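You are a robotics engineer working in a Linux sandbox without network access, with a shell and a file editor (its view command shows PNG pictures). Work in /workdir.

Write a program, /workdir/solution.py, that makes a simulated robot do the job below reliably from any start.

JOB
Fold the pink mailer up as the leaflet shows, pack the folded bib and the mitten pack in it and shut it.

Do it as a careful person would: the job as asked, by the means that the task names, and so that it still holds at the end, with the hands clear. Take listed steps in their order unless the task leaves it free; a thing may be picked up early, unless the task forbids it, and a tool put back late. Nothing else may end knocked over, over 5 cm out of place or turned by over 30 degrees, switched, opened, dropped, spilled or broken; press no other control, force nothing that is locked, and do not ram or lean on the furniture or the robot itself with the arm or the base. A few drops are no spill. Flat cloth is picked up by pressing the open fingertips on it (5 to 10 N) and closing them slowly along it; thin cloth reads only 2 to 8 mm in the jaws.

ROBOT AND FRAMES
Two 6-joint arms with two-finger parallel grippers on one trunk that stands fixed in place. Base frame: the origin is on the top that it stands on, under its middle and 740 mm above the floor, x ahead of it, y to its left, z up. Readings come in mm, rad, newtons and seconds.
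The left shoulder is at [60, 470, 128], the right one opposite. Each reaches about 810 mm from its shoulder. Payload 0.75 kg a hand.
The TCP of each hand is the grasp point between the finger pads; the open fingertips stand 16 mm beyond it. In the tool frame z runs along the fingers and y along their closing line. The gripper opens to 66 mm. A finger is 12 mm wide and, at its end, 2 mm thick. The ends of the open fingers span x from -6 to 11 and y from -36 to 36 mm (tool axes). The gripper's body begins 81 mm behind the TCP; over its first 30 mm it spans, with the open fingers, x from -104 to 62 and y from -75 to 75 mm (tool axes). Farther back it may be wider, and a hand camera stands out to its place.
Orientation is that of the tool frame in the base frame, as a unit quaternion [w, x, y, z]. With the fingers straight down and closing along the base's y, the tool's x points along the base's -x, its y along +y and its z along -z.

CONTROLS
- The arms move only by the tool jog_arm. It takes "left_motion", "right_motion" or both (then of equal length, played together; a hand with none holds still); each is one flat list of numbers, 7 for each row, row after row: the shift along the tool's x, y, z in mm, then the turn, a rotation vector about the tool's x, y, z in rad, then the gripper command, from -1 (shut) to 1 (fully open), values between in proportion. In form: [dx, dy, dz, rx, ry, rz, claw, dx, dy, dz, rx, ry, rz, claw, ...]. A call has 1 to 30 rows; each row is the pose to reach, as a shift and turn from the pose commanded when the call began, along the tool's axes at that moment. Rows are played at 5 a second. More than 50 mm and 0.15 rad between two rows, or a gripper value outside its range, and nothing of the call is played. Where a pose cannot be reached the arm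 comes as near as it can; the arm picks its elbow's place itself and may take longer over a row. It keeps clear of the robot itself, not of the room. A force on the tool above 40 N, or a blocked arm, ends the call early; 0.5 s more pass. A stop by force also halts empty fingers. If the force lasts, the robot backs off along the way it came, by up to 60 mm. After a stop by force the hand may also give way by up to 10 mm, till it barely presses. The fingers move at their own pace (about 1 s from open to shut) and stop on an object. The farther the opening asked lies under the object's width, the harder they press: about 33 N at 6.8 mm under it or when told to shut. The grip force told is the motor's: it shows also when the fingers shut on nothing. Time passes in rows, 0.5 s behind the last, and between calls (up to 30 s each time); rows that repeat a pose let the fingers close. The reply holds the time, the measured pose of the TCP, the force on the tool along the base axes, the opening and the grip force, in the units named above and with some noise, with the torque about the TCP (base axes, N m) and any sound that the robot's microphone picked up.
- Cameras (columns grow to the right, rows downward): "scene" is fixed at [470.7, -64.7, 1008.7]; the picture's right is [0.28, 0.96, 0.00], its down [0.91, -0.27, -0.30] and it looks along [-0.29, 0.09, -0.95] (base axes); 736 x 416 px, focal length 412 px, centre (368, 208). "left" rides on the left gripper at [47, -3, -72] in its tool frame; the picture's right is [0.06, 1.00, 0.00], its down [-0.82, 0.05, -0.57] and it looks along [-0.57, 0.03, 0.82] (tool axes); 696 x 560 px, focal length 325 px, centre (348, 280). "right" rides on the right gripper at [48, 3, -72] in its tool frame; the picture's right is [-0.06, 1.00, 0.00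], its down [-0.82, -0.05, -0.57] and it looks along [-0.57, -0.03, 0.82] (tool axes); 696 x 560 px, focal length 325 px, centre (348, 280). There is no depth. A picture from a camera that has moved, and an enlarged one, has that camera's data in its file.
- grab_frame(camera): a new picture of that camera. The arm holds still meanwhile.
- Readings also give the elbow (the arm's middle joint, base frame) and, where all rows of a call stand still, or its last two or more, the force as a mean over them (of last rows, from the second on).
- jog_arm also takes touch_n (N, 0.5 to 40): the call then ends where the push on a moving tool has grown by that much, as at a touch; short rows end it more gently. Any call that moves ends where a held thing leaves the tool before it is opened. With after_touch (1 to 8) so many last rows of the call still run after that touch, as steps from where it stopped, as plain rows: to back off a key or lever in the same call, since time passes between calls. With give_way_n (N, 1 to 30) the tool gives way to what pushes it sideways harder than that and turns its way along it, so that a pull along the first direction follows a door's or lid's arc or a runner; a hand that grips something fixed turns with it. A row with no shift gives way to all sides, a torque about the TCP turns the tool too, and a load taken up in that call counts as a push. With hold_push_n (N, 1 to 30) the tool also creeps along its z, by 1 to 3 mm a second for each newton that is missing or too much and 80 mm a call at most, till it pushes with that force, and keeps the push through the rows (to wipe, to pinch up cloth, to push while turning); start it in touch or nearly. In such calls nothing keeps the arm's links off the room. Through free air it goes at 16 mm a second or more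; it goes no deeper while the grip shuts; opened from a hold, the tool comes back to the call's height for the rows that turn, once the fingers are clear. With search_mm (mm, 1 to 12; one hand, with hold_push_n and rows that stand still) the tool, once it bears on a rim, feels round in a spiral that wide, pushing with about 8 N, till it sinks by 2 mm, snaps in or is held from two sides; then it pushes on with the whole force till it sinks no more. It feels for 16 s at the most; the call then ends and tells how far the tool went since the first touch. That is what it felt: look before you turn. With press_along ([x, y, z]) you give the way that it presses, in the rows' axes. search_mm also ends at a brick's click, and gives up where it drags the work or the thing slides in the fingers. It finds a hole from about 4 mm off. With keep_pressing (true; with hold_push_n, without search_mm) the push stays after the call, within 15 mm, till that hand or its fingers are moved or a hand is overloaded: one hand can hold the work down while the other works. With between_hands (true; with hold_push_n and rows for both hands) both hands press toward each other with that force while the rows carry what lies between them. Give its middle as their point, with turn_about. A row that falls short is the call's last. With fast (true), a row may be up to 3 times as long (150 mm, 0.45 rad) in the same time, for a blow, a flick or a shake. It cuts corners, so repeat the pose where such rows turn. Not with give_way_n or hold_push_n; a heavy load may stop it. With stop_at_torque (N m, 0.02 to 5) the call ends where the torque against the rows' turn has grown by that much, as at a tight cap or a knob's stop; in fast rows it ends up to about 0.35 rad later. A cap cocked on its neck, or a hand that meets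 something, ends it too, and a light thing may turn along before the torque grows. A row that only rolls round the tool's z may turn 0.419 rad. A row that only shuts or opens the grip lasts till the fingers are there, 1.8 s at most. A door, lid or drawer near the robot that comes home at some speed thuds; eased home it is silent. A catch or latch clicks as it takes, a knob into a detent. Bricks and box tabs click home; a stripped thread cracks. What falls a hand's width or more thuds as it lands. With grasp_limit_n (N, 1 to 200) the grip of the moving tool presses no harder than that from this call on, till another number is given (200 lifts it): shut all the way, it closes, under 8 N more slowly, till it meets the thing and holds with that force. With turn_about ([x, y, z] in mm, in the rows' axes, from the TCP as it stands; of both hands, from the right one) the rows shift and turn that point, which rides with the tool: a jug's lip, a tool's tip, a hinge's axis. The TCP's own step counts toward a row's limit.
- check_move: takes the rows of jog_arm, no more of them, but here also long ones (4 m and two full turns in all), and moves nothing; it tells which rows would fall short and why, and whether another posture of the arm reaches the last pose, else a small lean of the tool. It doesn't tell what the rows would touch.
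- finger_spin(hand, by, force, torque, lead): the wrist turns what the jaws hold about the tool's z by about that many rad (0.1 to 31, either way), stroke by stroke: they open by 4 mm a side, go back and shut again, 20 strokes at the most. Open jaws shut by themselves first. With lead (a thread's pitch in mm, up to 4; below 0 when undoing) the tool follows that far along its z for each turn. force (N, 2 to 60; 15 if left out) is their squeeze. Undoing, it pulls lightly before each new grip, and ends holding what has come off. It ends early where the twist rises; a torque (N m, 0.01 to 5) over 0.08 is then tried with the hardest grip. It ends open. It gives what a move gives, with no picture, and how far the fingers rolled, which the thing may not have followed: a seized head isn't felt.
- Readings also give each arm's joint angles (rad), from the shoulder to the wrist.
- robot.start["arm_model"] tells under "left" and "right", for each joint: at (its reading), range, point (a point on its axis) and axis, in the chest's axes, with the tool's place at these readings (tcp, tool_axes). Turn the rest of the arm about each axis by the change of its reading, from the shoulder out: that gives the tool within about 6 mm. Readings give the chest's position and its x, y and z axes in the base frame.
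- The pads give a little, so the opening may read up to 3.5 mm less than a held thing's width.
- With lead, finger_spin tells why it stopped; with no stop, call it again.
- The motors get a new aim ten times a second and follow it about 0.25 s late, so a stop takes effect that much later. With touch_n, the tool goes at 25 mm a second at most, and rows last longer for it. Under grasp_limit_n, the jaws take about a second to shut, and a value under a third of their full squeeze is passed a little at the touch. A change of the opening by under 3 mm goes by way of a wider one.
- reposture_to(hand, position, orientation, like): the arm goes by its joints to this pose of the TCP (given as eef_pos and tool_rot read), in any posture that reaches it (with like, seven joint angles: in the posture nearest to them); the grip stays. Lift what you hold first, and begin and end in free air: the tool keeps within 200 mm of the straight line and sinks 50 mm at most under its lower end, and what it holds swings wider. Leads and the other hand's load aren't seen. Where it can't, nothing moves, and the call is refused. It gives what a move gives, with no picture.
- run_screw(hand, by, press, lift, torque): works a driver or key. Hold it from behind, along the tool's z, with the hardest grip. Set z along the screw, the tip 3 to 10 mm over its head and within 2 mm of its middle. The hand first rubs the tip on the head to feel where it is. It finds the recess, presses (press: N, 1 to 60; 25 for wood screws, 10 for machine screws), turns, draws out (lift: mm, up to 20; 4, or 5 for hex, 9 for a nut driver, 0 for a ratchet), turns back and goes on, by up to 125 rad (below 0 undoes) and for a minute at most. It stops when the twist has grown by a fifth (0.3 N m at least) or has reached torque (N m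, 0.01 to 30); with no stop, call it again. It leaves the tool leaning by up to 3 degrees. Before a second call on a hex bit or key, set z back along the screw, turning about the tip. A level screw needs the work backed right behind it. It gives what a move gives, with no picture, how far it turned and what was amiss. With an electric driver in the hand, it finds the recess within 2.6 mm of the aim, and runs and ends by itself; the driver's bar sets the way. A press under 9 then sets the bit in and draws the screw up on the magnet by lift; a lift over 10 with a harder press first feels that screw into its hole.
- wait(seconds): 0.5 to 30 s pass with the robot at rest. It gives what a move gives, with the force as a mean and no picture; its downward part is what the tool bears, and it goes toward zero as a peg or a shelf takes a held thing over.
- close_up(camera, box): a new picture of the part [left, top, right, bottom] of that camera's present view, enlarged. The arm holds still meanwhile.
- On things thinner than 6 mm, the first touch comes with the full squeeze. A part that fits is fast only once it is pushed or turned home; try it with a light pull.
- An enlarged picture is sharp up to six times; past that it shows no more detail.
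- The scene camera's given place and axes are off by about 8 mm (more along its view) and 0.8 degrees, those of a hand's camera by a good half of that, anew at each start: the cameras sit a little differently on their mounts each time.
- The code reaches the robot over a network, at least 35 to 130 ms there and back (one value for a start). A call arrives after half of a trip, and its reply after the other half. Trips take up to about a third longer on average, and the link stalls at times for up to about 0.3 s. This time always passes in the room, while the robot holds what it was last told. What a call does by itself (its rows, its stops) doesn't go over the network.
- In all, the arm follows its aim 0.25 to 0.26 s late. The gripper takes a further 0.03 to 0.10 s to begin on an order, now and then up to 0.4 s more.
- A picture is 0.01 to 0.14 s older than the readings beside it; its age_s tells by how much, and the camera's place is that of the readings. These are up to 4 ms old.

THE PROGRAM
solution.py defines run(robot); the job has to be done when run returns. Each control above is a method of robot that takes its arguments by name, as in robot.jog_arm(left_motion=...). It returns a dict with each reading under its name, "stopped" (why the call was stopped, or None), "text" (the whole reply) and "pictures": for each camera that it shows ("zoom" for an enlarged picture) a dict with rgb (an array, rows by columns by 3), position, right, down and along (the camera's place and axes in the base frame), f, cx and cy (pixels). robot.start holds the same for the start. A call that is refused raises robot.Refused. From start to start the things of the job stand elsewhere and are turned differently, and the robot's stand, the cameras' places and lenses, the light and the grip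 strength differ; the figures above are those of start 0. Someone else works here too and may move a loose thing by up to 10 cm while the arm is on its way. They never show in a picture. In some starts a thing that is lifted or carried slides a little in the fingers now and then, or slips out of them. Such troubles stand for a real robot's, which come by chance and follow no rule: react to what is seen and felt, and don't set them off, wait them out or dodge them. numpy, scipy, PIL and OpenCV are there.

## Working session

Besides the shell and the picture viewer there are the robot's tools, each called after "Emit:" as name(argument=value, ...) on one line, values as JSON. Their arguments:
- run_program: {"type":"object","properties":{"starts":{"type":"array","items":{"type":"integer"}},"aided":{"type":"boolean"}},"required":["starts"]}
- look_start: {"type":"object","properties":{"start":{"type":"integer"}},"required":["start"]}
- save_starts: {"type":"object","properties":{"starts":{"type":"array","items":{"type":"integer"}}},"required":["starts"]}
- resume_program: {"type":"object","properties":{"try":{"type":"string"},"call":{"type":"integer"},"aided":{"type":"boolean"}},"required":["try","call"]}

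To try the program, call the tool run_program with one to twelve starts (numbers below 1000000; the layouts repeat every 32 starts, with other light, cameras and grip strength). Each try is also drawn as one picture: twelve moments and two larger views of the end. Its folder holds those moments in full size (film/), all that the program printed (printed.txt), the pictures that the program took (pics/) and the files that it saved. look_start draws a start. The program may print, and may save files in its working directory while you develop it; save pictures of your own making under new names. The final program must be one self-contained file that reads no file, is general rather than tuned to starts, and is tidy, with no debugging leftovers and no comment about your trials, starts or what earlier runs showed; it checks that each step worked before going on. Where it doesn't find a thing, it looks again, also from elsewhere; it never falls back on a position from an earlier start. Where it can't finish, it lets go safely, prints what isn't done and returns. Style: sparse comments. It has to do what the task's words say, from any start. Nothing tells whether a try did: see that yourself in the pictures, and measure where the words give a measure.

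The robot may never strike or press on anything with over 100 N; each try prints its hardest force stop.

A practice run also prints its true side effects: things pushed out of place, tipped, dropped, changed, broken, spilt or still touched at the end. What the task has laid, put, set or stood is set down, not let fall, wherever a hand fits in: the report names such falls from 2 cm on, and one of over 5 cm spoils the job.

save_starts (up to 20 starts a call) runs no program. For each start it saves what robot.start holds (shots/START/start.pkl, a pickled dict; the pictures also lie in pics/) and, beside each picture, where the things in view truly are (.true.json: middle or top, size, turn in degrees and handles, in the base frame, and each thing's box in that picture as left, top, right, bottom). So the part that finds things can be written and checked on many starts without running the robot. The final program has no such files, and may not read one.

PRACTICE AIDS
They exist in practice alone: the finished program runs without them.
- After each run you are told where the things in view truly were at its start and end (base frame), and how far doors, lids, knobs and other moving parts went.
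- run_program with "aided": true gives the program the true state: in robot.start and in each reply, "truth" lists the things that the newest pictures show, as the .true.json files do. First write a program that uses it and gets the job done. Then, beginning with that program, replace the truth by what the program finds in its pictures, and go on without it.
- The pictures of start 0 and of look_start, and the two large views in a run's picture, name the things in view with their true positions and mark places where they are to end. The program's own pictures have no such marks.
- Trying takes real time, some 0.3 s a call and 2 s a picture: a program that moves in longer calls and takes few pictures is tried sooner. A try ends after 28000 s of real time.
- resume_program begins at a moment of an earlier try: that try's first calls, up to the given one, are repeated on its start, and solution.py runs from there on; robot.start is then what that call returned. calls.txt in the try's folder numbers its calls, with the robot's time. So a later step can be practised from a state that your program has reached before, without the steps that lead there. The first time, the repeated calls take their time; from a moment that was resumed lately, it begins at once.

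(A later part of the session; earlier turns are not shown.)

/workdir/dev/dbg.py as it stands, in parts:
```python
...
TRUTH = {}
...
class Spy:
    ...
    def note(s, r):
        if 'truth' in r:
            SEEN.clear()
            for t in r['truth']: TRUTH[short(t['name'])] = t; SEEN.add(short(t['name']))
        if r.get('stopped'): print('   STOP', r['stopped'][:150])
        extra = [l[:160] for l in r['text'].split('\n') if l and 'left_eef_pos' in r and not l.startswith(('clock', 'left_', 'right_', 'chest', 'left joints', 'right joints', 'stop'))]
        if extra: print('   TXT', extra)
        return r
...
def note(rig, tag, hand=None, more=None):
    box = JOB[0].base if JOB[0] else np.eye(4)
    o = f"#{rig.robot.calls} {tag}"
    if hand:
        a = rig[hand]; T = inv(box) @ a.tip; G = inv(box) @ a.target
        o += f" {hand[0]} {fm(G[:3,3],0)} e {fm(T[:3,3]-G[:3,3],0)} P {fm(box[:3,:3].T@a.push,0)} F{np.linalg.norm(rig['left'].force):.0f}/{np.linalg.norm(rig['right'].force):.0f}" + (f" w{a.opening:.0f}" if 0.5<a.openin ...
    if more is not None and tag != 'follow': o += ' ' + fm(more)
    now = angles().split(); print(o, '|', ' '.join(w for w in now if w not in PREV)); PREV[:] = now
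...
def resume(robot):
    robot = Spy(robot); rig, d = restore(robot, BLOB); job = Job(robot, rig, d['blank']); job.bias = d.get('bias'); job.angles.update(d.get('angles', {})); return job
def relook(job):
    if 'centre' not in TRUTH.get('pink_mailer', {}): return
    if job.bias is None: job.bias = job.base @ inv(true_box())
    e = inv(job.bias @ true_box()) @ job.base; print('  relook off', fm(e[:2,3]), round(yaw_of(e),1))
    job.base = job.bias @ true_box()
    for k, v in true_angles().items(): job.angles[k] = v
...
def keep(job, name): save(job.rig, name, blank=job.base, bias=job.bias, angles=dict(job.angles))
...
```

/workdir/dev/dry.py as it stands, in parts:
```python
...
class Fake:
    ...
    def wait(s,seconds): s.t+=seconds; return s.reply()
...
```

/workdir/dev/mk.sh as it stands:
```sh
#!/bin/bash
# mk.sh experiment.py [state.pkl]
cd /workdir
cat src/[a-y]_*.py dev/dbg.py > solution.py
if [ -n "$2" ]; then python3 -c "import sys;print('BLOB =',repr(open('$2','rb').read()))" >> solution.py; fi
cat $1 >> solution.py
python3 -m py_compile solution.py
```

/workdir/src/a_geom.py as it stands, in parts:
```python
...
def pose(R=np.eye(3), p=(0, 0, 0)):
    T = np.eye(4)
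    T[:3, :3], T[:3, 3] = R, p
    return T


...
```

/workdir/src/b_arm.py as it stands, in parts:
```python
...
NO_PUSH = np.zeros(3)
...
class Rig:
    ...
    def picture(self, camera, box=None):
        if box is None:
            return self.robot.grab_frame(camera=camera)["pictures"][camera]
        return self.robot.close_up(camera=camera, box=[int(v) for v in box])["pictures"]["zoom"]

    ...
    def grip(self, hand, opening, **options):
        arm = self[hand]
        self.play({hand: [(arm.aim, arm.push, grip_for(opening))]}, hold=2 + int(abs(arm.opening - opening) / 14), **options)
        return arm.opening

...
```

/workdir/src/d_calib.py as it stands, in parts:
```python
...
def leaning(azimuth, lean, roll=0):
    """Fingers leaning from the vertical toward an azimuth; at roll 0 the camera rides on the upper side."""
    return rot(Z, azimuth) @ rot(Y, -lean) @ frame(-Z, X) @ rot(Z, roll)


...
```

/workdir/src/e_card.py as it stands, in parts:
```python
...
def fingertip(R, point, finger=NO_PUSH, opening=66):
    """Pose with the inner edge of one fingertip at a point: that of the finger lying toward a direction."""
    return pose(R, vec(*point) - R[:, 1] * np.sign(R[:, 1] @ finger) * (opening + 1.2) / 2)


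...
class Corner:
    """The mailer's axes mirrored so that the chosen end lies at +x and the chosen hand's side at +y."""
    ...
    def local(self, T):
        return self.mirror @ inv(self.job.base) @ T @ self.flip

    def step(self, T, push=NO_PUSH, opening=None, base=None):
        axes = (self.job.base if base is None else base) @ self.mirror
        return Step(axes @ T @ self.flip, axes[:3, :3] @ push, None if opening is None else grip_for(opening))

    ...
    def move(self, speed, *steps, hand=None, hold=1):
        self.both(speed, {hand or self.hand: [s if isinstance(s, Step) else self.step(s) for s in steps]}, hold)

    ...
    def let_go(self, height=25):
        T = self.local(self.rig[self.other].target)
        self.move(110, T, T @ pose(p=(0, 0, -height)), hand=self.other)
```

```bash
cd /workdir; cat dev/dry.py dev/lib3.py dev/geo.py; cat dev/e20.py dev/e21.py dev/e23.py
```

```text
# kinematic dry run of solution.py (needs a BLOB state)
import os,runpy,sys,io,contextlib,numpy as np,pickle,traceback
G=runpy.run_path('/workdir/solution.py'); g=G['run'].__globals__
class Refused(Exception): pass
class Fake:
    Refused=Refused
    def __init__(s):
        d=pickle.loads(G['BLOB']); s.cmd={h:v['command'].copy() for h,v in d['arms'].items()}; s.t=0
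        s.arms={}
        for h,v in d['arms'].items():
            a=G['Arm'].__new__(G['Arm']); vars(a).update(v); s.arms[h]=a
        s.q={h:a.q for h,a in s.arms.items()}; s.g={h:a.grip for h,a in s.arms.items()}; s.start=s.reply(); s.n=0
    def reply(s):
        r={'stopped':None,'text':'','clock':s.t,'pictures':{k:None for k in('left','right','scene','zoom')}}
        for h,a in s.arms.items():
            s.q[h]=a.inverse(s.cmd[h],s.q[h])[0]; T=a.nominal(s.q[h]+a.lag[:,0]*a.gravity(s.q[h])); x,y,z,w=G['Rotation'].from_matrix(T[:3,:3]).as_quat()
            r.update({h+'_eef_pos':T[:3,3],h+'_tool_rot':[w,x,y,z],h+'_joint angles':np.insert(s.q[h],2,0),h+'_grip_width':33*(1+s.g[h]),h+'_wrist_force':[0,0,0]})
        return r
    def jog_arm(s,**k):
        s.n+=1
        for h in s.cmd:
            mm=k.get(h+"_motion")
            if mm is None: continue
            m=np.array(mm).reshape(-1,7); prev=np.eye(4); f=3 if k.get('fast') else 1
            for r in m:
                T=G['pose'](G['expm'](r[3:6]),r[:3]); dd,aa=G['apart'](prev,T); prev=T
                if dd>50*f or aa>.15*f: raise Refused(f'row too long {dd} {aa}')
                s.q[h]=s.arms[h].inverse(s.cmd[h]@T,s.q[h])[0]
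            s.cmd[h]=s.cmd[h]@T; s.g[h]=m[-1,6]
        s.t+=len(m)*.2+.6
        return s.reply()
    def reposture_to(s,hand,position,orientation,like=None):
        w,x,y,z=orientation; s.cmd[hand]=G['pose'](G['Rotation'].from_quat([x,y,z,w]).as_matrix(),position); s.t+=1; s.q[hand]=np.delete(like,2) if like else s.q[hand]; return s.reply()
    def wait(s,seconds): s.t+=seconds; return s.reply()
    def grab_frame(s,camera): return s.reply()
    def close_up(s,**k): return s.reply()
import collections; g['TRUTH'].update({k:{'now':20.0} for k in 'front back lid tuck_flap Rfront_ear Lfront_ear Rback_ear Lback_ear Router Rtop Rinner Louter Ltop Linner Rlid_wing Llid_wing'.split()})
GEO=dict(g); exec(open('/workdir/dev/geo.py').read(),GEO); WARN=[]
_p=g['Rig'].play
def audit(s,tracks,*a,**k):
    import inspect; swing=inspect.stack()[1].function=='swing'; worst={}; n=max(map(len,tracks.values()))
    box=g['JOB'][0].base if g['JOB'][0] else np.eye(4); A={g['tname'](k):v for k,v in g['JOB'][0].angles.items()} if g['JOB'][0] else {}
    for i in sorted(set(list(range(0,n,2))+[n-1])):
        P={h:(s[h].tip_at(tracks[h][min(i,len(tracks[h])-1)][0]),33*(1+tracks[h][min(i,len(tracks[h])-1)][2])) if h in tracks else (s[h].target,33*(1+s[h].grip)) for h in s.arms}
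        for h in tracks:
            o=[x for x in P if x!=h][0]; c=GEO['clear'](*P[h],A,box,GEO['cloud'](*P[o]),skip=())
            for kk,v in c.items():
                if (swing or kk[1][0]!='f' or kk[0] in('pole','hand','lid','Rlid_wing','Llid_wing','tuck_flap')) and not (not swing and kk[0] in g['TOUCH']): worst[kk]=min(v,worst.get(kk,99))
    b=GEO['brief'](worst,int(os.environ.get('LIM',4)))
    j5=[np.degrees(t[0][3:5]) for h in tracks for t in tracks[h]]
    if not swing and min(abs(j[1]) for j in j5)<18: b+=f' j5={min(abs(j[1]) for j in j5):.0f}'
    Q=np.degrees([t[0] for h in tracks for t in tracks[h]]); m=np.minimum(Q-np.degrees(s['left'].limits[:,0]),np.degrees(s['left'].limits[:,1])-Q).min(0)
    if m.min()<6: b+=f' limit j{m.argmin()+1} {m.min():.0f}'
    if b: WARN.append(f"#{s.robot.calls+1} {'swing' if swing else 'move'} {list(tracks)} {b}")
    return _p(s,tracks,*a,**k)
g['Rig'].play=audit
f=Fake(); o=io.StringIO(); import os; os.chdir('/tmp')
try:
    with contextlib.redirect_stdout(o): G['run'](f)
    print('dry ok',f.n,'moves',round(f.t),'s')
except Exception: print(o.getvalue()[-400:]); print(traceback.format_exc()[-700:])
if len(sys.argv)>1: print(o.getvalue())
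print('\n'.join(WARN))
exec(open('/workdir/dev/lib2.py').read())
import collections
arms,_d=arms_of('/workdir/dev/s4.pkl')
_G=dict(globals()); exec(open('/workdir/dev/geo.py').read(),_G)
clear,cloud,brief,qs,draw=[_G[k] for k in('clear','cloud','brief','qs','draw')]
class J:
    def __init__(s,base): s.base=base; s.rig=arms; s.angles=collections.defaultdict(float)
# offline geometry: hand point cloud, card panels, pole
from scipy.spatial import cKDTree
def _loft(a,b,step=7):
    # a,b = (x0,x1,y0,y1,z)
    P=[]; n=int(abs(a[4]-b[4])/step)+2
    for k,t in enumerate(np.linspace(0,1,n)):
        x0,x1,y0,y1,z=np.array(a)*(1-t)+np.array(b)*t
        xs=np.linspace(x0,x1,int((x1-x0)/step)+2); ys=np.linspace(y0,y1,int(abs(y1-y0)/step)+2)
        P+=[(x,y,z) for i,x in enumerate(xs) for j,y in enumerate(ys) if k in(0,n-1) or i in(0,len(xs)-1) or j in(0,len(ys)-1)]
    return np.array(P)
_F=np.r_[_loft((-3,8,0,2,17),(-32,28,5,30,-53),5),_loft((-32,28,5,30,-60),(-30,30,0,36,-81),9)]
_BODY={'rail':_loft((-28,28,-75,75,-81),(-28,28,-75,75,-111),10),'cam':_loft((30,62,-22,22,-65),(30,62,-22,22,-111),10),
       'bracket':_loft((-104,-28,-30,30,-100),(-104,-28,-30,30,-142),12),'wrist':_loft((-38,38,-38,38,-111),(-38,38,-38,38,-215),14)}
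def hand_parts(T,w):
    T=T@pose(p=-TIP); d={k:apply(T,v) for k,v in _BODY.items()}
    for n,s in(('f+',1),('f-',-1)):
        P=(_F+(0,w/2,0))*(1,s,1); d[n+'tip']=apply(T,P[P[:,2]>5]); d[n]=apply(T,P[P[:,2]<=5])
    return d
def _hinge(p,axis,a): return pose(p=p)@pose(rot(axis,a))@pose(p=-np.array(p,float))
def panels(A):
    g=lambda k:A.get(k,0); h=1.3; out={'base':(np.eye(4),[(-54,-88),(54,-88),(54,88),(-54,88)])}
    fw=_hinge((54,0,h),-Y,g('front')); bw=_hinge((-54,0,h),Y,g('back')); lid=bw@_hinge((-116.7,0,h),Y,g('lid'))
    out['front']=(fw,[(54,-85),(117.2,-85),(117.2,85),(54,85)]); out['back']=(bw,[(-54,-85),(-116.7,-85),(-116.7,85),(-54,85)])
    out['lid']=(lid,[(-116.7,-77),(-222.5,-77),(-222.5,77),(-116.7,77)])
    out['tuck_flap']=(lid@_hinge((-222.5,0,h),Y,g('tuck_flap')),[(-222.5,-73),(-262,-72),(-276,-63),(-279.7,-52),(-279.7,52),(-276,63),(-262,72),(-222.5,73)])
    for n,s in(('R',1),('L',-1)):
        m=lambda P,sx=1:[(x*sx,y*s) for x,y in P]; ear=[(57.7,85),(115,85),(113.5,110),(99.2,135),(61.6,135),(57.7,131)]
        out[n+'front_ear']=(fw@_hinge((0,84.9*s,h),X*s,g(n+'front_ear')),m(ear)); out[n+'back_ear']=(bw@_hinge((0,84.9*s,h),X*s,g(n+'back_ear')),m(ear,-1))
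        out[n+'lid_wing']=(lid@_hinge((0,77.2*s,h),X*s,g(n+'lid_wing')),m([(-120,77.2),(-121.6,86),(-125,95),(-131,104),(-140.4,113.8),(-151,122.6),(-164.8,131.5),(-197,131.7),(-216.5,77.2)]))
        o=_hinge((0,88.3*s,h),X*s,g(n+'outer')); t=o@_hinge((0,151.25*s,h),X*s,g(n+'top')); i=t@_hinge((0,158.1*s,h),X*s,g(n+'inner'))
        out[n+'outer']=(o,m([(-55.5,88.3),(55.5,88.3),(55.5,151.2),(-55.5,151.2)])); out[n+'top']=(t,m([(-51,151.2),(51,151.2),(51,158.1),(-51,158.1)]))
        out[n+'inner']=(i,m([(-51,158.1),(51,158.1),(48.3,219.7),(39,223),(-39,223),(-48.3,219.7)]))
    return out
def _sd(P,T,poly):
    # signed clearance of a solid's points from a convex panel; negative = the solid crosses it
    Q=apply(inv(T),P); V=np.array(poly,float); E=np.roll(V,-1,0)-V; N=E[:,::-1]*(1,-1); N/=np.linalg.norm(N,axis=1)[:,None]
    if ((V.mean(0)-V)*N).sum()>0: N=-N
    e=((Q[:,None,:2]-V)*N).sum(2).max(1); z=Q[:,2]-1.3; ins=e<0
    if ins.any() and z[ins].min()<1.3 and z[ins].max()>-1.3:
        near=ins&(abs(z)<5)
        if near.any(): return -min(1.3-z[ins].min(),z[ins].max()+1.3,-e[near].min())
    return np.hypot(np.maximum(e,0),np.maximum(abs(z)-1.3,0)).min()
def clear(T,w,A,box=np.eye(4),other=None,skip=()):
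    parts=hand_parts(T,w); out={}; pn=panels(A)
    for k,P in parts.items():
        Pb=apply(inv(box),P)
        for n,(M,poly) in pn.items():
            if n not in skip: out[n,k]=_sd(Pb,M,poly)
        out['table',k]=P[:,2].min(); r=np.hypot(P[:,0],P[:,1])
        out['pole',k]=min((r-22).min(),np.maximum(r-50,P[:,2]-105).min())
        if other is not None: out['hand',k]=other.query(P)[0].min()-3
    return out
def cloud(T,w): return cKDTree(np.concatenate(list(hand_parts(T,w).values())))
def brief(c,lim=6):
    best={}
    for (n,k),v in c.items():
        kk=(n,'tip' if 'tip' in k else '')
        if v<lim and v<best.get(kk,(99,))[0]: best[kk]=(v,k)
    return ' '.join(f'{n}/{k}:{v:.0f}' for (n,_),(v,k) in sorted(best.items(),key=lambda t:t[1][0]))
def draw(items,name='/tmp/a.png',sc=1.15):
    # items: list of (angles, [(T,w),...]) in box frame; three views each
    rows=[]
    for A,hands in items:
        views=[]
        for u,v,o in((X,Z,(190,270)),(Y,Z,(200,270)),(Y,-X,(200,140))):
            im=np.full((int(290*sc),int(400*sc),3),255,'u1'); px=lambda P:np.round(np.c_[o[0]+P@u,o[1]-P@v]*sc).astype('i4')
            for (T,w),c in zip(hands,((200,120,0),(0,150,0))):
                for P in hand_parts(T,w).values(): cv2.polylines(im,[cv2.convexHull(px(P))],True,c,1,cv2.LINE_AA)
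            for n,(M,poly) in panels(A).items(): cv2.polylines(im,[px(apply(M,[(x,y,1.3) for x,y in poly]))],True,(120,60,220),1,cv2.LINE_AA)
            views.append(im)
        rows.append(np.hstack(views))
    cv2.imwrite(name,np.vstack(rows))
def qs(arm,T):
    try: return np.round(np.degrees(arm.posture(T))).astype(int)
    except Failed: return None
def run(robot):
    job=resume(robot); rig=job.rig; rig.picture('scene'); relook(job)
    B1,B0=flat(222,48,-52),flat(205,0,-10)
    c=Corner(job,'left',-1)
    c.hold(leaning(90,15,90),76,-30); relook(job)
    pry(c,leaning(-90,20,90),78,135,50,40); note(rig,'off'); job.angles['left back ear']=20; relook(job)
    pinch_ear(c,[turning(c,B1,a) for a in (0,75,150)])
    c.let_go((0,0,25)); park(job,'right'); rig.picture('left'); rig.picture('scene')
    roll_wall(c,B1,B0); rig.picture('scene'); note(rig,'end'); relook(job); keep(job,'a2')
def run(robot):
    job=resume(robot); rig=job.rig; rig.picture('scene'); relook(job)
    B0=flat(205,0,-10)
    c=Corner(job,'left',1)
    c.hold(leaning(90,15,-90),78,-30); relook(job)
    pry(c,leaning(-90,20,90),78,135,50,32); note(rig,'off'); job.angles['left front ear']=25; relook(job)
    pinch_ear(c,[turning(c,B0,a) for a in (0,75,150)])
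    c.let_go((0,0,25)); park(job,'right')
    roll_wall(c,B0,B0); park(job,'left'); rig.picture('scene'); note(rig,'end'); relook(job); keep(job,'a3')
def run(robot):
    job=resume(robot); rig=job.rig; rig.picture('scene'); relook(job)
    for hand in ('right','left'):
        c=Corner(job,hand,1)
        c.hold(leaning(100,20,-90),8,-22,13,95); relook(job)
        for end in (1,-1):
            fold_ear(Corner(job,hand,end)); note(rig,'done'); relook(job)
        if hand=='right': c.let_go(95); park(job,'left','right')
    keep(job,'a4')
    raise_side(c)
    rig.picture('scene'); note(rig,'end'); relook(job); keep(job,'a5')
```

View /workdir/start0/pics/000_scene.png

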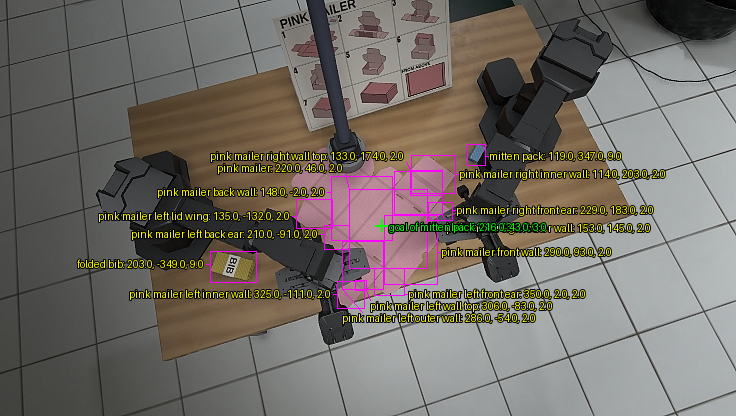

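```bash
cd /workdir; ls pics runs/035_start4 runs/035_start4/* | head -60; tail -5 solution.py; LIM=6 python3 dev/dry.py | grep -E "TIGHT|^#.*(move|swing)|dry|rror|Fail"; cat runs/035_start4/calls.txt | tail -5
```

```text
runs/035_start4/a4.pkl
runs/035_start4/a5.pkl
runs/035_start4/calls.txt
runs/035_start4/film.png
runs/035_start4/printed.txt
runs/035_start4/solution.py

pics:

runs/035_start4:
a4.pkl
a5.pkl
calls.txt
film
film.png
pics
printed.txt
solution.py

runs/035_start4/film:
00_335s.png
01_335s.png
02_336s.png
03_356s.png
04_377s.png
05_397s.png
06_421s.png
07_445s.png
08_472s.png
09_497s.png
10_510s.png
11_510s.png

runs/035_start4/pics:
168_scene.json
168_scene.png
169_scene.json
169_scene.png
244_scene.json
244_scene.png
        if h>10: break
    else: return
    raise_side(c); relook(job); keep(job,'a5')
    roll_side(c)
    rig.picture('left'); rig.picture('scene'); note(rig,'end'); relook(job); keep(job,'a6')
dry ok 34 moves 69 s
#27 move ['left'] Rinner/rail:-4
#28 move ['left'] Rinner/rail:-5
#29 move ['left'] Rinner/rail:-5
#30 move ['left'] Rinner/rail:-6
#31 move ['left'] Rinner/rail:-7 hand/rail:2
#32 move ['left'] Rinner/rail:-7 hand/rail:2
#33 move ['left'] Rinner/rail:-5 hand/rail:-0
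#34 move ['left'] Rinner/rail:-4 hand/rail:-1
#35 move ['left'] Rinner/rail:-3 hand/rail:1
#36 move ['left'] Rinner/rail:-3 hand/rail:1
#37 move ['left'] Rinner/rail:-3 hand/rail:1
#38 move ['left'] Rinner/rail:-3 hand/rail:1
#39 move ['left'] Rinner/rail:-4 hand/rail:1
194 502.0 s jog_arm
195 503.4 s jog_arm
196 507.0 s wait
197 509.8 s jog_arm
198 509.9 s grab_frame
```

Emit:
resume_program(try="035_start4", call=183, aided=true)

```text
start 4: the program ran to its end; ended at 557 s after 41 calls; force stops 0; side effects: gift box is still touched; picture: runs/038_start4/film.png
truly, at the start (base frame, mm): pink mailer middle [192.0, -13.0, 2.0], turned 92.0 degrees; folded bib middle [209.0, -343.0, 9.0], turned 83.0 degrees; pink mailer inside top [188.0, -13.0, 3.0], turned 92.0 degrees; mitten pack middle [263.0, 398.0, 9.0], turned 37.0 degrees; pink mailer left front ear middle [280.0, -119.0, 2.0], turned to -0.0 degrees (shut 90.0, open 0.0); pink mailer front wall middle [277.0, -10.0, 2.0], turned to 0.0 degrees (shut 90.0, open 0.0); pink mailer left outer wall middle [197.0, -133.0, 2.0], turned to -0.0 degrees (shut 90.0, open 0.0); pink mailer left wall top middle [198.0, -168.0, 2.0], turned to 0.0 degrees (shut 90.0, open 0.0); pink mailer left inner wall middle [199.0, -202.0, 2.0], turned to 0.0 degrees (shut 90.0, open 0.0); pink mailer right front ear middle [272.0, 99.0, 2.0], turned to -0.0 degrees (shut 90.0, open 0.0); pink mailer right wall top middle [186.0, 141.0, 2.0], turned to 0.0 degrees (shut 90.0, open 0.0); pink mailer right outer wall middle [188.0, 107.0, 2.0], turned to -0.0 degrees (shut 90.0, open 0.0); pink mailer right inner wall middle [185.0, 176.0, 2.0], turned to 0.0 degrees (shut 90.0, open 0.0); pink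 mailer left back ear middle [112.0, -125.0, 2.0], turned to 0.0 degrees (shut 90.0, open 0.0); pink mailer back wall middle [107.0, -17.0, 2.0], turned to -0.0 degrees (shut 90.0, open 0.0); pink mailer right back ear middle [104.0, 92.0, 2.0], turned to 0.0 degrees (shut 90.0, open 0.0)
truly, at the end (base frame, mm): pink mailer middle [209.0, -8.0, 2.0], turned 79.0 degrees; folded bib middle [209.0, -343.0, 9.0], turned 83.0 degrees; pink mailer inside top [205.0, -7.0, 3.0], turned 79.0 degrees; mitten pack middle [263.0, 398.0, 9.0], turned 37.0 degrees; pink mailer right inner wall middle [227.0, 90.0, 70.0], turned to 75.6 degrees (shut 90.0, open 0.0); pink mailer front wall middle [265.0, -18.0, 33.0], turned to 84.2 degrees (shut 90.0, open 0.0); pink mailer left front ear middle [226.0, -96.0, 34.0], turned to 93.8 degrees (shut 90.0, open 0.0); pink mailer right wall top middle [232.0, 118.0, 55.0], turned to 30.2 degrees (shut 90.0, open 0.0); pink mailer back wall middle [152.0, 3.0, 33.0], turned to 82.8 degrees (shut 90.0, open 0.0); pink mailer left back ear middle [160.0, -84.0, 34.0], turned to 92.7 degrees (shut 90.0, open 0.0); pink mailer right lid wing middle [160.0, 103.0, 116.0], turned to 1.2 degrees (shut 90.0, open 0.0); pink mailer right front ear middle [257.0, 70.0, 34.0], turned to 89.4 degrees (shut 90.0, open 0.0); pink mailer right outer wall middle [229.0, 98.0, 26.0], turned to 51.8 degrees (shut 90.0, open 0.0); pink mailer right back ear middle [191.0, 83.0, 34.0], turned to 87.3 degrees (shut 90.0, open 0.0); pink mailer left outer wall middle [187.0, -126.0, 2.0], turned to 0.4 degrees (shut 90.0, open 0.0); pink mailer lid middle [141.0, 5.0, 116.0], turned to -0.5 degrees (shut 90.0, open 0.0)
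truly, parts that move: pink mailer left front ear turns from 90 (shut) to 0 (open) degrees: -0 at the start, -0 to 94.1 on the way, 93.8 at the end; pink mailer front wall turns from 90 (shut) to 0 (open) degrees: 0 at the start, 0 to 84.5 on the way, 84.2 at the end; pink mailer left outer wall turns from 90 (shut) to 0 (open) degrees: -0 at the start, -0 to 0.8 on the way, 0.4 at the end; pink mailer left wall top turns from 90 (shut) to 0 (open) degrees: 0 at the start, 0 to 0 on the way, 0 at the end; pink mailer left inner wall turns from 90 (shut) to 0 (open) degrees: 0 at the start, 0 to 0 on the way, 0 at the end; pink mailer right front ear turns from 90 (shut) to 0 (open) degrees: -0 at the start, -0 to 103.6 on the way, 89.4 at the end; pink mailer right wall top turns from 90 (shut) to 0 (open) degrees: 0 at the start, -0.6 to 59.6 on the way, 30.2 at the end; pink mailer right outer wall turns from 90 (shut) to 0 (open) degrees: -0 at the start, -0.1 to 91.5 on the way, 51.8 at the end
  relook off 0.2,-1.0 -0.0
#2 flip l 4,202,84 e 0,0,0 P 0,0,0 F2/13 w42 0.0,-0.2,0.5,-1.2,-1.5,0.1 | B208,-2,2 -9° Lback_ear=93 Lfront_ear=94 Rback_ear=95 Rfront_ear=94 Rlid_wing=1 back=84 front=84 lid=-1
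#6 pry l 0,188,13 e -2,-1,-1 P 0,-12,-4 F18/18 | B208,-3,2 Llid_wing?=1
#7 pry l 0,187,12 e -2,-2,-1 P 0,-13,0 F19/19 -1.6,216.7,0.4 | B208,-5,2 Louter=1 Rinner=-1 Router=1 Rtop=-1 back=83
#8 lift l 0,185,19 e -1,0,-3 P 0,-13,-1 F18/20 | Router=2
#9 pried l 0,157,65 e -2,2,-4 P 0,-7,-11 F15/19 | Rinner=48 Rtop=6
#13 off | Rinner=25
  relook off -0.5,3.0 -0.0
end height 25.99695400322662
#16 under l 8,168,41 e -1,0,-1 P 0,0,0 F3/13 | Router=0
#18 raised l 8,59,68 e -1,-3,2 P 0,-3,0 F7/19 | B209,-9,2 -11° Rfront_ear=96 Router=91 Rtop=1 back=82 lid=-0
#19 off l 8,183,121 e 1,-1,1 P 0,0,0 F4/19 | Rfront_ear=95 Router=50
  relook off -1.7,3.7 2.0
saved a5 at call 19
#21 roll l 10,194,66 e 0,0,0 P 0,0,0 F4/18 | 
#22 roll l 10,168,74 e -1,1,-1 P 0,0,0 F4/18 | Router=53
#23 roll l 10,140,84 e 0,0,-1 P 0,0,0 F4/18 | Router=69
#24 roll l 10,112,84 e -1,0,0 P 0,0,0 F5/17 | Rinner=28 Router=84 Rtop=2
#25 roll l 10,86,72 e 1,2,0 P 0,0,0 F6/17 | Rback_ear=96 Rfront_ear=98 Rinner=45 Router=91 Rtop=11
#26 roll l 10,74,61 e 1,1,0 P 0,0,0 F7/17 | Rback_ear=100 Rfront_ear=104 Rinner=61 Router=92 Rtop=17
#27 roll l 10,70,48 e 1,1,-1 P 0,0,-2 F4/18 | Rback_ear=99 Rfront_ear=102 Rinner=83 Router=91
#28 roll l 10,67,44 e -1,-1,-1 P 0,0,-2 F5/18 w56 | Rback_ear=95 Rfront_ear=95 Rinner=94 Router=90 Rtop=16
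#29 roll l 10,68,38 e -1,0,-1 P 0,0,-2 F5/17 w50 | Rinner=108 Router=86 Rtop=15
#30 roll l 10,70,32 e -1,0,-1 P 0,0,-2 F5/17 w43 | Rback_ear=89 Rfront_ear=90 Rinner=121 Router=87 Rtop=13
#31 roll l 10,73,27 e 2,3,2 P 0,0,-2 F14/19 w36 | Rinner=132 Router=90 Rtop=12
#32 roll l 10,77,25 e 2,1,6 P 0,0,-1 F17/18 w30 | Rback_ear=90 Rinner=135 Rtop=14
#33 roll l 10,80,24 e 3,0,8 P 0,0,0 F22/19 w22 | Rinner=132 Rtop=25 back=83
#34 roll l 10,83,23 e 4,-1,9 P 0,0,0 F17/19 w16 | Rinner=128 Rtop=37
#35 roll l 10,85,24 e 4,0,8 P 0,0,0 F5/18 w11 | Rinner=124 Rtop=50
#36 seated l 10,85,24 e 4,1,7 P 0,0,-8 F5/16 w10 | Rinner=122 Rtop=56
#39 off l 10,94,98 e 0,0,1 P 0,0,0 F3/15 w30 | B209,-8,2 Rback_ear=87 Rfront_ear=89 Rinner=76 Router=52 Rtop=30
#41 end | 
  relook off 0.2,-1.0 0.0
saved a6 at call 41
```

View /workdir/runs/038_start4/film.png

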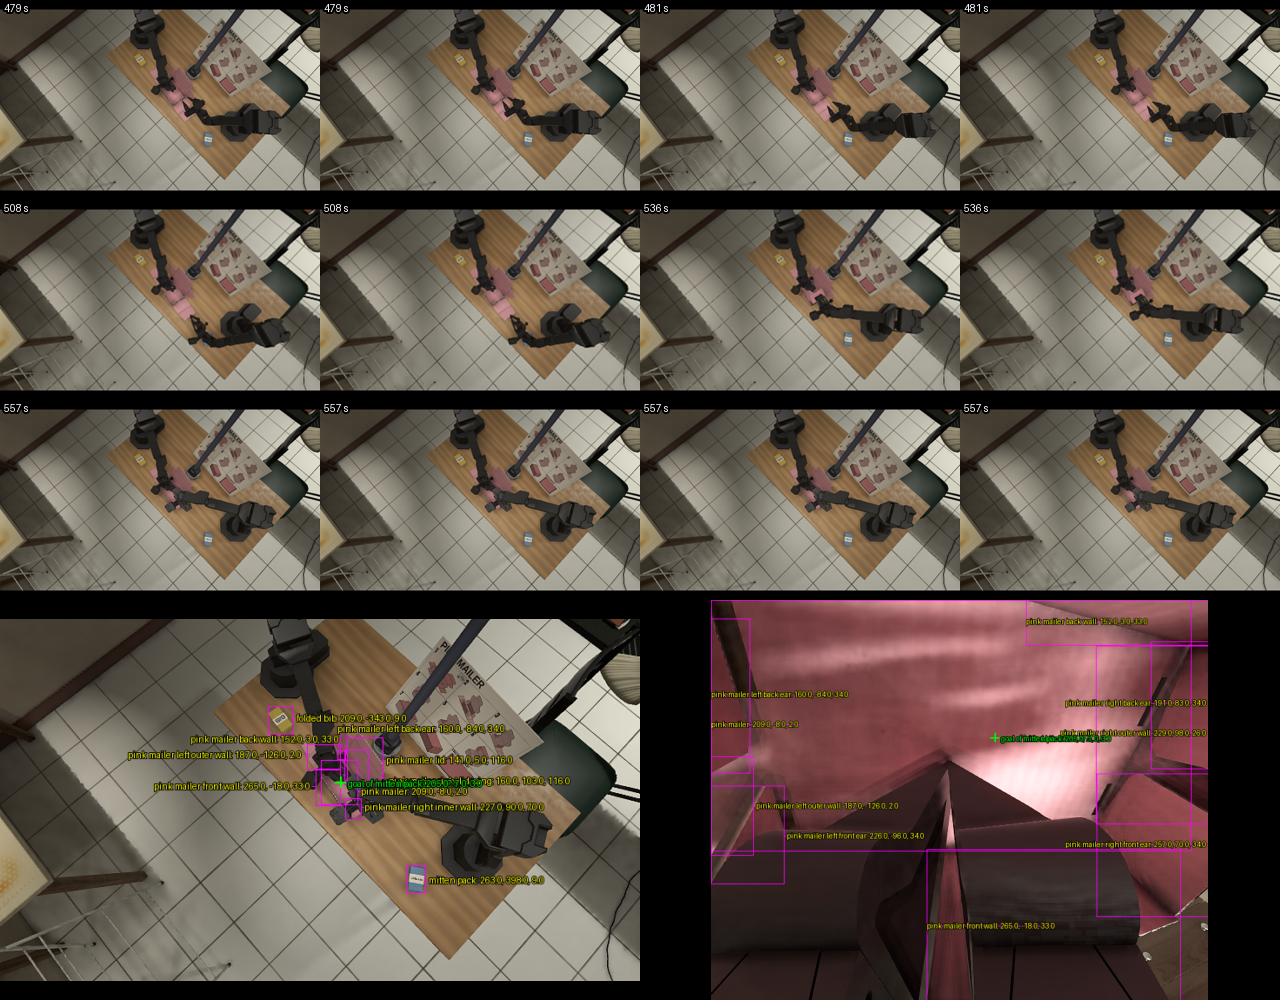

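```bash
cd /workdir; cat > dev/e26.py <<'E'
def run(robot):
    job=resume(robot); rig=job.rig; rig.picture('scene'); relook(job)
    c=Corner(job,'left',1)
    def at(y, z, lean, opening=66, push=NO_PUSH):
        return c.step(fingertip(leaning(-90, lean, 90), (10, y, z), -Y, opening), push, opening)
    over = [at(112, 100, 32), at(84, 98, 32), at(58, 90, 32), at(45, 78, 31), at(41, 65, 30, push=-2 * Z)]
    down = [at(41, 56, 25, 56, -2 * Z), at(44, 46, 19, 50, -2 * Z)]
    down2=[at(49, 37, 12, 43, -2 * Z), at(55, 31, 8, 36, -2 * Z), at(62, 27, 4, 29, -Z), at(69, 25, 2, 21), at(75, 24, 0, 15), at(80, 24, 0, 8)]
    c.move(60,c.step(pose(p=(0,0,30))@c.local(rig['left'].target),opening=66),at(150,110,32),at(160,80,32),at(140,84,32))
    note(rig,'start','left')
    for s in over+down: c.move(45,s); note(rig,'roll','left')
    c.let_go(95); T=c.local(rig['right'].target); c.move(100,pose(p=(0,-60,20))@T,hand='right'); note(rig,'letgo','left')
    for s in down2: c.move(45,s); note(rig,'roll','left')
    robot=job.robot
    robot.wait(seconds=2); note(rig,'w','left')
    for lim,push in ((8,18),(15,28),(200,28)):
        rig.grip('left',0,grasp_limit_n=lim); note(rig,f'grip{lim}','left')
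        T=c.local(rig['left'].target)
        c.move(30,c.step(T,-push*Z)); note(rig,'push','left')
        robot.wait(seconds=2); note(rig,'w','left')
        c.move(30,c.step(T)); note(rig,'rel','left')
        rig.grip('left',22); note(rig,'open','left')
        if TRUTH['Rtop']['now']>80: break
    rig.grip('left',40,grasp_limit_n=200); note(rig,'open','left')
    c.move(80,pose(p=(0,0,70))@c.local(rig['left'].target)); rig.picture('left'); rig.picture('scene'); note(rig,'end'); relook(job); keep(job,'a7')
E
dev/mk.sh dev/e26.py runs/038_start4/a6.pkl; LIM=6 python3 dev/dry.py | grep -E "TIGHT|^#.*(move|swing)|dry|rror|Fail"; tail -1 runs/038_start4/calls.txt
```

```text
dry ok 30 moves 69 s
224 556.6 s grab_frame
```

Emit:
resume_program(try="038_start4", call=224, aided=true)

```text
start 4: the program ran to its end; ended at 632 s after 37 calls; force stops 0; side effects: none; picture: runs/039_start4/film.png
truly, at the start (base frame, mm): pink mailer middle [192.0, -13.0, 2.0], turned 92.0 degrees; folded bib middle [209.0, -343.0, 9.0], turned 83.0 degrees; pink mailer inside top [188.0, -13.0, 3.0], turned 92.0 degrees; mitten pack middle [263.0, 398.0, 9.0], turned 37.0 degrees; pink mailer left front ear middle [280.0, -119.0, 2.0], turned to -0.0 degrees (shut 90.0, open 0.0); pink mailer front wall middle [277.0, -10.0, 2.0], turned to 0.0 degrees (shut 90.0, open 0.0); pink mailer left outer wall middle [197.0, -133.0, 2.0], turned to -0.0 degrees (shut 90.0, open 0.0); pink mailer left wall top middle [198.0, -168.0, 2.0], turned to 0.0 degrees (shut 90.0, open 0.0); pink mailer left inner wall middle [199.0, -202.0, 2.0], turned to 0.0 degrees (shut 90.0, open 0.0); pink mailer right front ear middle [272.0, 99.0, 2.0], turned to -0.0 degrees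 (shut 90.0, open 0.0); pink mailer right wall top middle [186.0, 141.0, 2.0], turned to 0.0 degrees (shut 90.0, open 0.0); pink mailer right outer wall middle [188.0, 107.0, 2.0], turned to -0.0 degrees (shut 90.0, open 0.0); pink mailer right inner wall middle [185.0, 176.0, 2.0], turned to 0.0 degrees (shut 90.0, open 0.0); pink mailer left back ear middle [112.0, -125.0, 2.0], turned to 0.0 degrees (shut 90.0, open 0.0); pink mailer back wall middle [107.0, -17.0, 2.0], turned to -0.0 degrees (shut 90.0, open 0.0); pink mailer right back ear middle [104.0, 92.0, 2.0], turned to 0.0 degrees (shut 90.0, open 0.0)
truly, at the end (base frame, mm): pink mailer middle [193.0, -71.0, 2.0], turned 74.0 degrees; folded bib middle [209.0, -343.0, 9.0], turned 83.0 degrees; pink mailer inside top [189.0, -70.0, 3.0], turned 74.0 degrees; mitten pack middle [263.0, 398.0, 9.0], turned 37.0 degrees; pink mailer right inner wall middle [226.0, 45.0, 70.0], turned to 10.3 degrees (shut 90.0, open 0.0); pink mailer right wall top middle [231.0, 62.0, 41.0], turned to 77.0 degrees (shut 90.0, open 0.0); pink mailer right lid wing middle [153.0, 45.0, 116.0], turned to 1.2 degrees (shut 90.0, open 0.0); pink mailer right outer wall middle [225.0, 39.0, 20.0], turned to 34.9 degrees (shut 90.0, open 0.0); pink mailer lid middle [125.0, -52.0, 116.0], turned to -0.2 degrees (shut 90.0, open 0.0); pink mailer left front ear middle [202.0, -160.0, 34.0], turned to 93.4 degrees (shut 90.0, open 0.0); pink mailer left lid wing middle [98.0, -148.0, 116.0], turned to 1.1 degrees (shut 90.0, open 0.0); pink mailer right front ear middle [250.0, 5.0, 34.0], turned to 81.3 degrees (shut 90.0, open 0.0); pink mailer right back ear middle [184.0, 22.0, 35.0], turned to 84.6 degrees (shut 90.0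, open 0.0); pink mailer front wall middle [248.0, -87.0, 33.0], turned to 84.5 degrees (shut 90.0, open 0.0); pink mailer tuck flap middle [114.0, -48.0, 195.0], turned to -0.0 degrees (shut 90.0, open 0.0); pink mailer left back ear middle [137.0, -142.0, 35.0], turned to 92.4 degrees (shut 90.0, open 0.0)
truly, parts that move: pink mailer left front ear turns from 90 (shut) to 0 (open) degrees: -0 at the start, -0 to 94.1 on the way, 93.4 at the end; pink mailer front wall turns from 90 (shut) to 0 (open) degrees: 0 at the start, 0 to 86.2 on the way, 84.5 at the end; pink mailer left outer wall turns from 90 (shut) to 0 (open) degrees: -0 at the start, -0.1 to 0.8 on the way, -0.1 at the end; pink mailer left wall top turns from 90 (shut) to 0 (open) degrees: 0 at the start, 0 to 0 on the way, 0 at the end; pink mailer left inner wall turns from 90 (shut) to 0 (open) degrees: 0 at the start, 0 to 0 on the way, -0 at the end; pink mailer right front ear turns from 90 (shut) to 0 (open) degrees: -0 at the start, -0 to 109.2 on the way, 81.3 at the end; pink mailer right wall top turns from 90 (shut) to 0 (open) degrees: 0 at the start, -0.6 to 132.8 on the way, 77 at the end; pink mailer right outer wall turns from 90 (shut) to 0 (open) degrees: -0 at the start, -0.1 to 91.6 on the way, 34.9 at the end
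Router=52 Rtop=29 back=82 front=84
#3 roll l 10,140,82 e 2,4,8 P 0,0,0 F4/1 | 
#4 roll l 10,112,80 e 3,5,8 P 0,0,0 F4/2 | 
#5 roll l 10,86,72 e 3,4,9 P 0,0,0 F5/1 | B212,-1,2 Rinner=77 Rtop=31
#6 roll l 10,74,61 e 7,2,20 P 0,0,0 F18/1 | B213,-5,2 -11° Rback_ear=104 Rfront_ear=92 Rinner=66 Router=57 Rtop=51
#7 roll l 10,70,48 e 9,0,30 P 0,0,-2 F28/1 w65 | B213,-8,2 -12° Rfront_ear=100 Rinner=8 Router=56 Rtop=103
#8 roll l 10,67,44 e 11,2,28 P 0,0,-2 F27/1 w55 | B213,-11,2 Rback_ear=108 Rfront_ear=106 Rinner=-14 Router=58 Rtop=120 back=83
#9 roll l 10,68,38 e 11,0,30 P 0,0,-2 F28/0 w50 | B213,-12,2 Lback_ear=92 Rback_ear=110 Rfront_ear=109 Rinner=-22 Router=59 Rtop=127 front=85
#11 letgo l 10,68,38 e 11,0,30 P 0,0,-2 F27/5 w50 | B213,-13,2 -13° Llid_wing=1 Rback_ear=107 Rfront_ear=107 Rinner=-29 Router=58 Rtop=133
#12 roll l 10,71,32 e 12,-4,30 P 0,0,-2 F21/5 w43 | B210,-25,2 Rback_ear=101 Rfront_ear=100 Rinner=17 Router=49 Rtop=98
#13 roll l 10,73,28 e 11,-9,35 P 0,0,-2 F23/6 w37 | Rback_ear=103 Rfront_ear=102 Rinner=34 Router=50 Rtop=83
#14 roll l 10,77,26 e 11,-15,39 P 0,0,-1 F22/5 w31 | Rfront_ear=101 Rinner=41 Rtop=76
#15 roll l 10,80,25 e 12,-17,42 P 0,0,0 F23/4 w22 | B210,-25,7 t4 Rback_ear=102 Rfront_ear=97 Rinner=43 Rtop=74
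#16 roll l 10,83,24 e 12,-16,43 P 0,0,0 F26/5 w16 | B210,-25,5 t2 Rback_ear=85 Rfront_ear=81 Rinner=45 Router=42 back=84 front=86
#17 roll l 10,85,24 e 13,-11,43 P 0,0,0 F25/5 w9 | B210,-23,17 t10 Rinner=46 back?=84
#18 w l 10,85,24 e 13,-11,43 P 0,0,0 F25/5 w9 | B211,-23,18 t11
#19 grip8 l 10,85,24 e 14,-6,42 P 0,0,0 F25/4 w1 | B211,-21,28 t18 Router=41
#20 push l 10,85,24 e 5,13,3 P 0,0,-18 F3/3 | B199,-52,2 -14° Rinner=11 Router=33 Rtop=77 front=85
#21 w l 10,85,24 e 5,13,3 P 0,0,-18 F3/3 | 
#22 rel l 10,85,24 e 6,9,8 P 0,0,0 F3/3 | 
#23 open l 10,85,24 e 7,7,9 P 0,0,0 F4/2 w22 | B196,-62,2 -15° Rinner=10 front=84
#24 grip15 l 10,85,24 e 7,7,10 P 0,0,0 F4/2 | Router=34
#25 push l 10,85,24 e 1,17,-7 P 0,0,-28 F1/2 | 
#26 w l 10,85,24 e 1,17,-7 P 0,0,-28 F1/2 | 
#27 rel l 10,85,24 e 6,8,9 P 0,0,0 F2/2 | 
#28 open l 10,85,24 e 5,8,9 P 0,0,0 F2/2 w22 | 
#29 grip200 l 10,85,24 e 6,7,10 P 0,0,0 F1/2 | 
#30 push l 10,85,24 e 0,17,-7 P 0,0,-28 F3/1 | 
#31 w l 10,85,24 e 0,17,-7 P 0,0,-28 F3/1 | 
#32 rel l 10,85,24 e 5,9,7 P 0,0,0 F3/1 | 
#33 open l 10,85,24 e 5,8,9 P 0,0,0 F3/2 w22 | 
#34 open l 10,85,24 e 6,7,10 P 0,0,0 F4/1 w40 | B193,-71,2 -16° Lfront_ear=93 Router=35
#37 end | 
  relook off -1.3,73.5 6.0
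saved a7 at call 37
```

```bash
cd /workdir; head -8 runs/039_start4/printed.txt | cut -c1-250; sed -n '180,190p;222,228p' runs/039_start4/calls.txt; ls runs/039_start4/pics
```

```text
   TXT ['taken']
  relook off -1.6,-8.4 -1.0
#2 start l 10,168,66 e 2,4,7 P 0,0,0 F4/1 | B212,0,2 -10° Lback_ear=93 Lfront_ear=94 Rback_ear=89 Rfront_ear=90 Rinner=75 Rlid_wing=1 Router=52 Rtop=29 back=82 front=84
#3 roll l 10,140,82 e 2,4,8 P 0,0,0 F4/1 | 
#4 roll l 10,112,80 e 3,5,8 P 0,0,0 F4/2 | 
#5 roll l 10,86,72 e 3,4,9 P 0,0,0 F5/1 | B212,-1,2 Rinner=77 Rtop=31
#6 roll l 10,74,61 e 7,2,20 P 0,0,0 F18/1 | B213,-5,2 -11° Rback_ear=104 Rfront_ear=92 Rinner=66 Router=57 Rtop=51
#7 roll l 10,70,48 e 9,0,30 P 0,0,-2 F28/1 w65 | B213,-8,2 -12° Rfront_ear=100 Rinner=8 Router=56 Rtop=103
180 476.3 s wait
181 478.3 s jog_arm
182 480.3 s jog_arm
183 480.9 s jog_arm
184 481.0 s grab_frame
185 484.9 s reposture_to
186 486.3 s jog_arm
187 487.9 s jog_arm
188 490.4 s jog_arm
189 492.4 s jog_arm
190 493.8 s jog_arm
222 556.1 s jog_arm
223 556.1 s grab_frame
224 556.3 s grab_frame
225 556.4 s grab_frame
226 560.7 s jog_arm
227 562.3 s jog_arm
228 563.9 s jog_arm
274_scene.json
274_scene.png
275_scene.json
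275_scene.png
312_left.json
312_left.png
313_scene.json
313_scene.png
```

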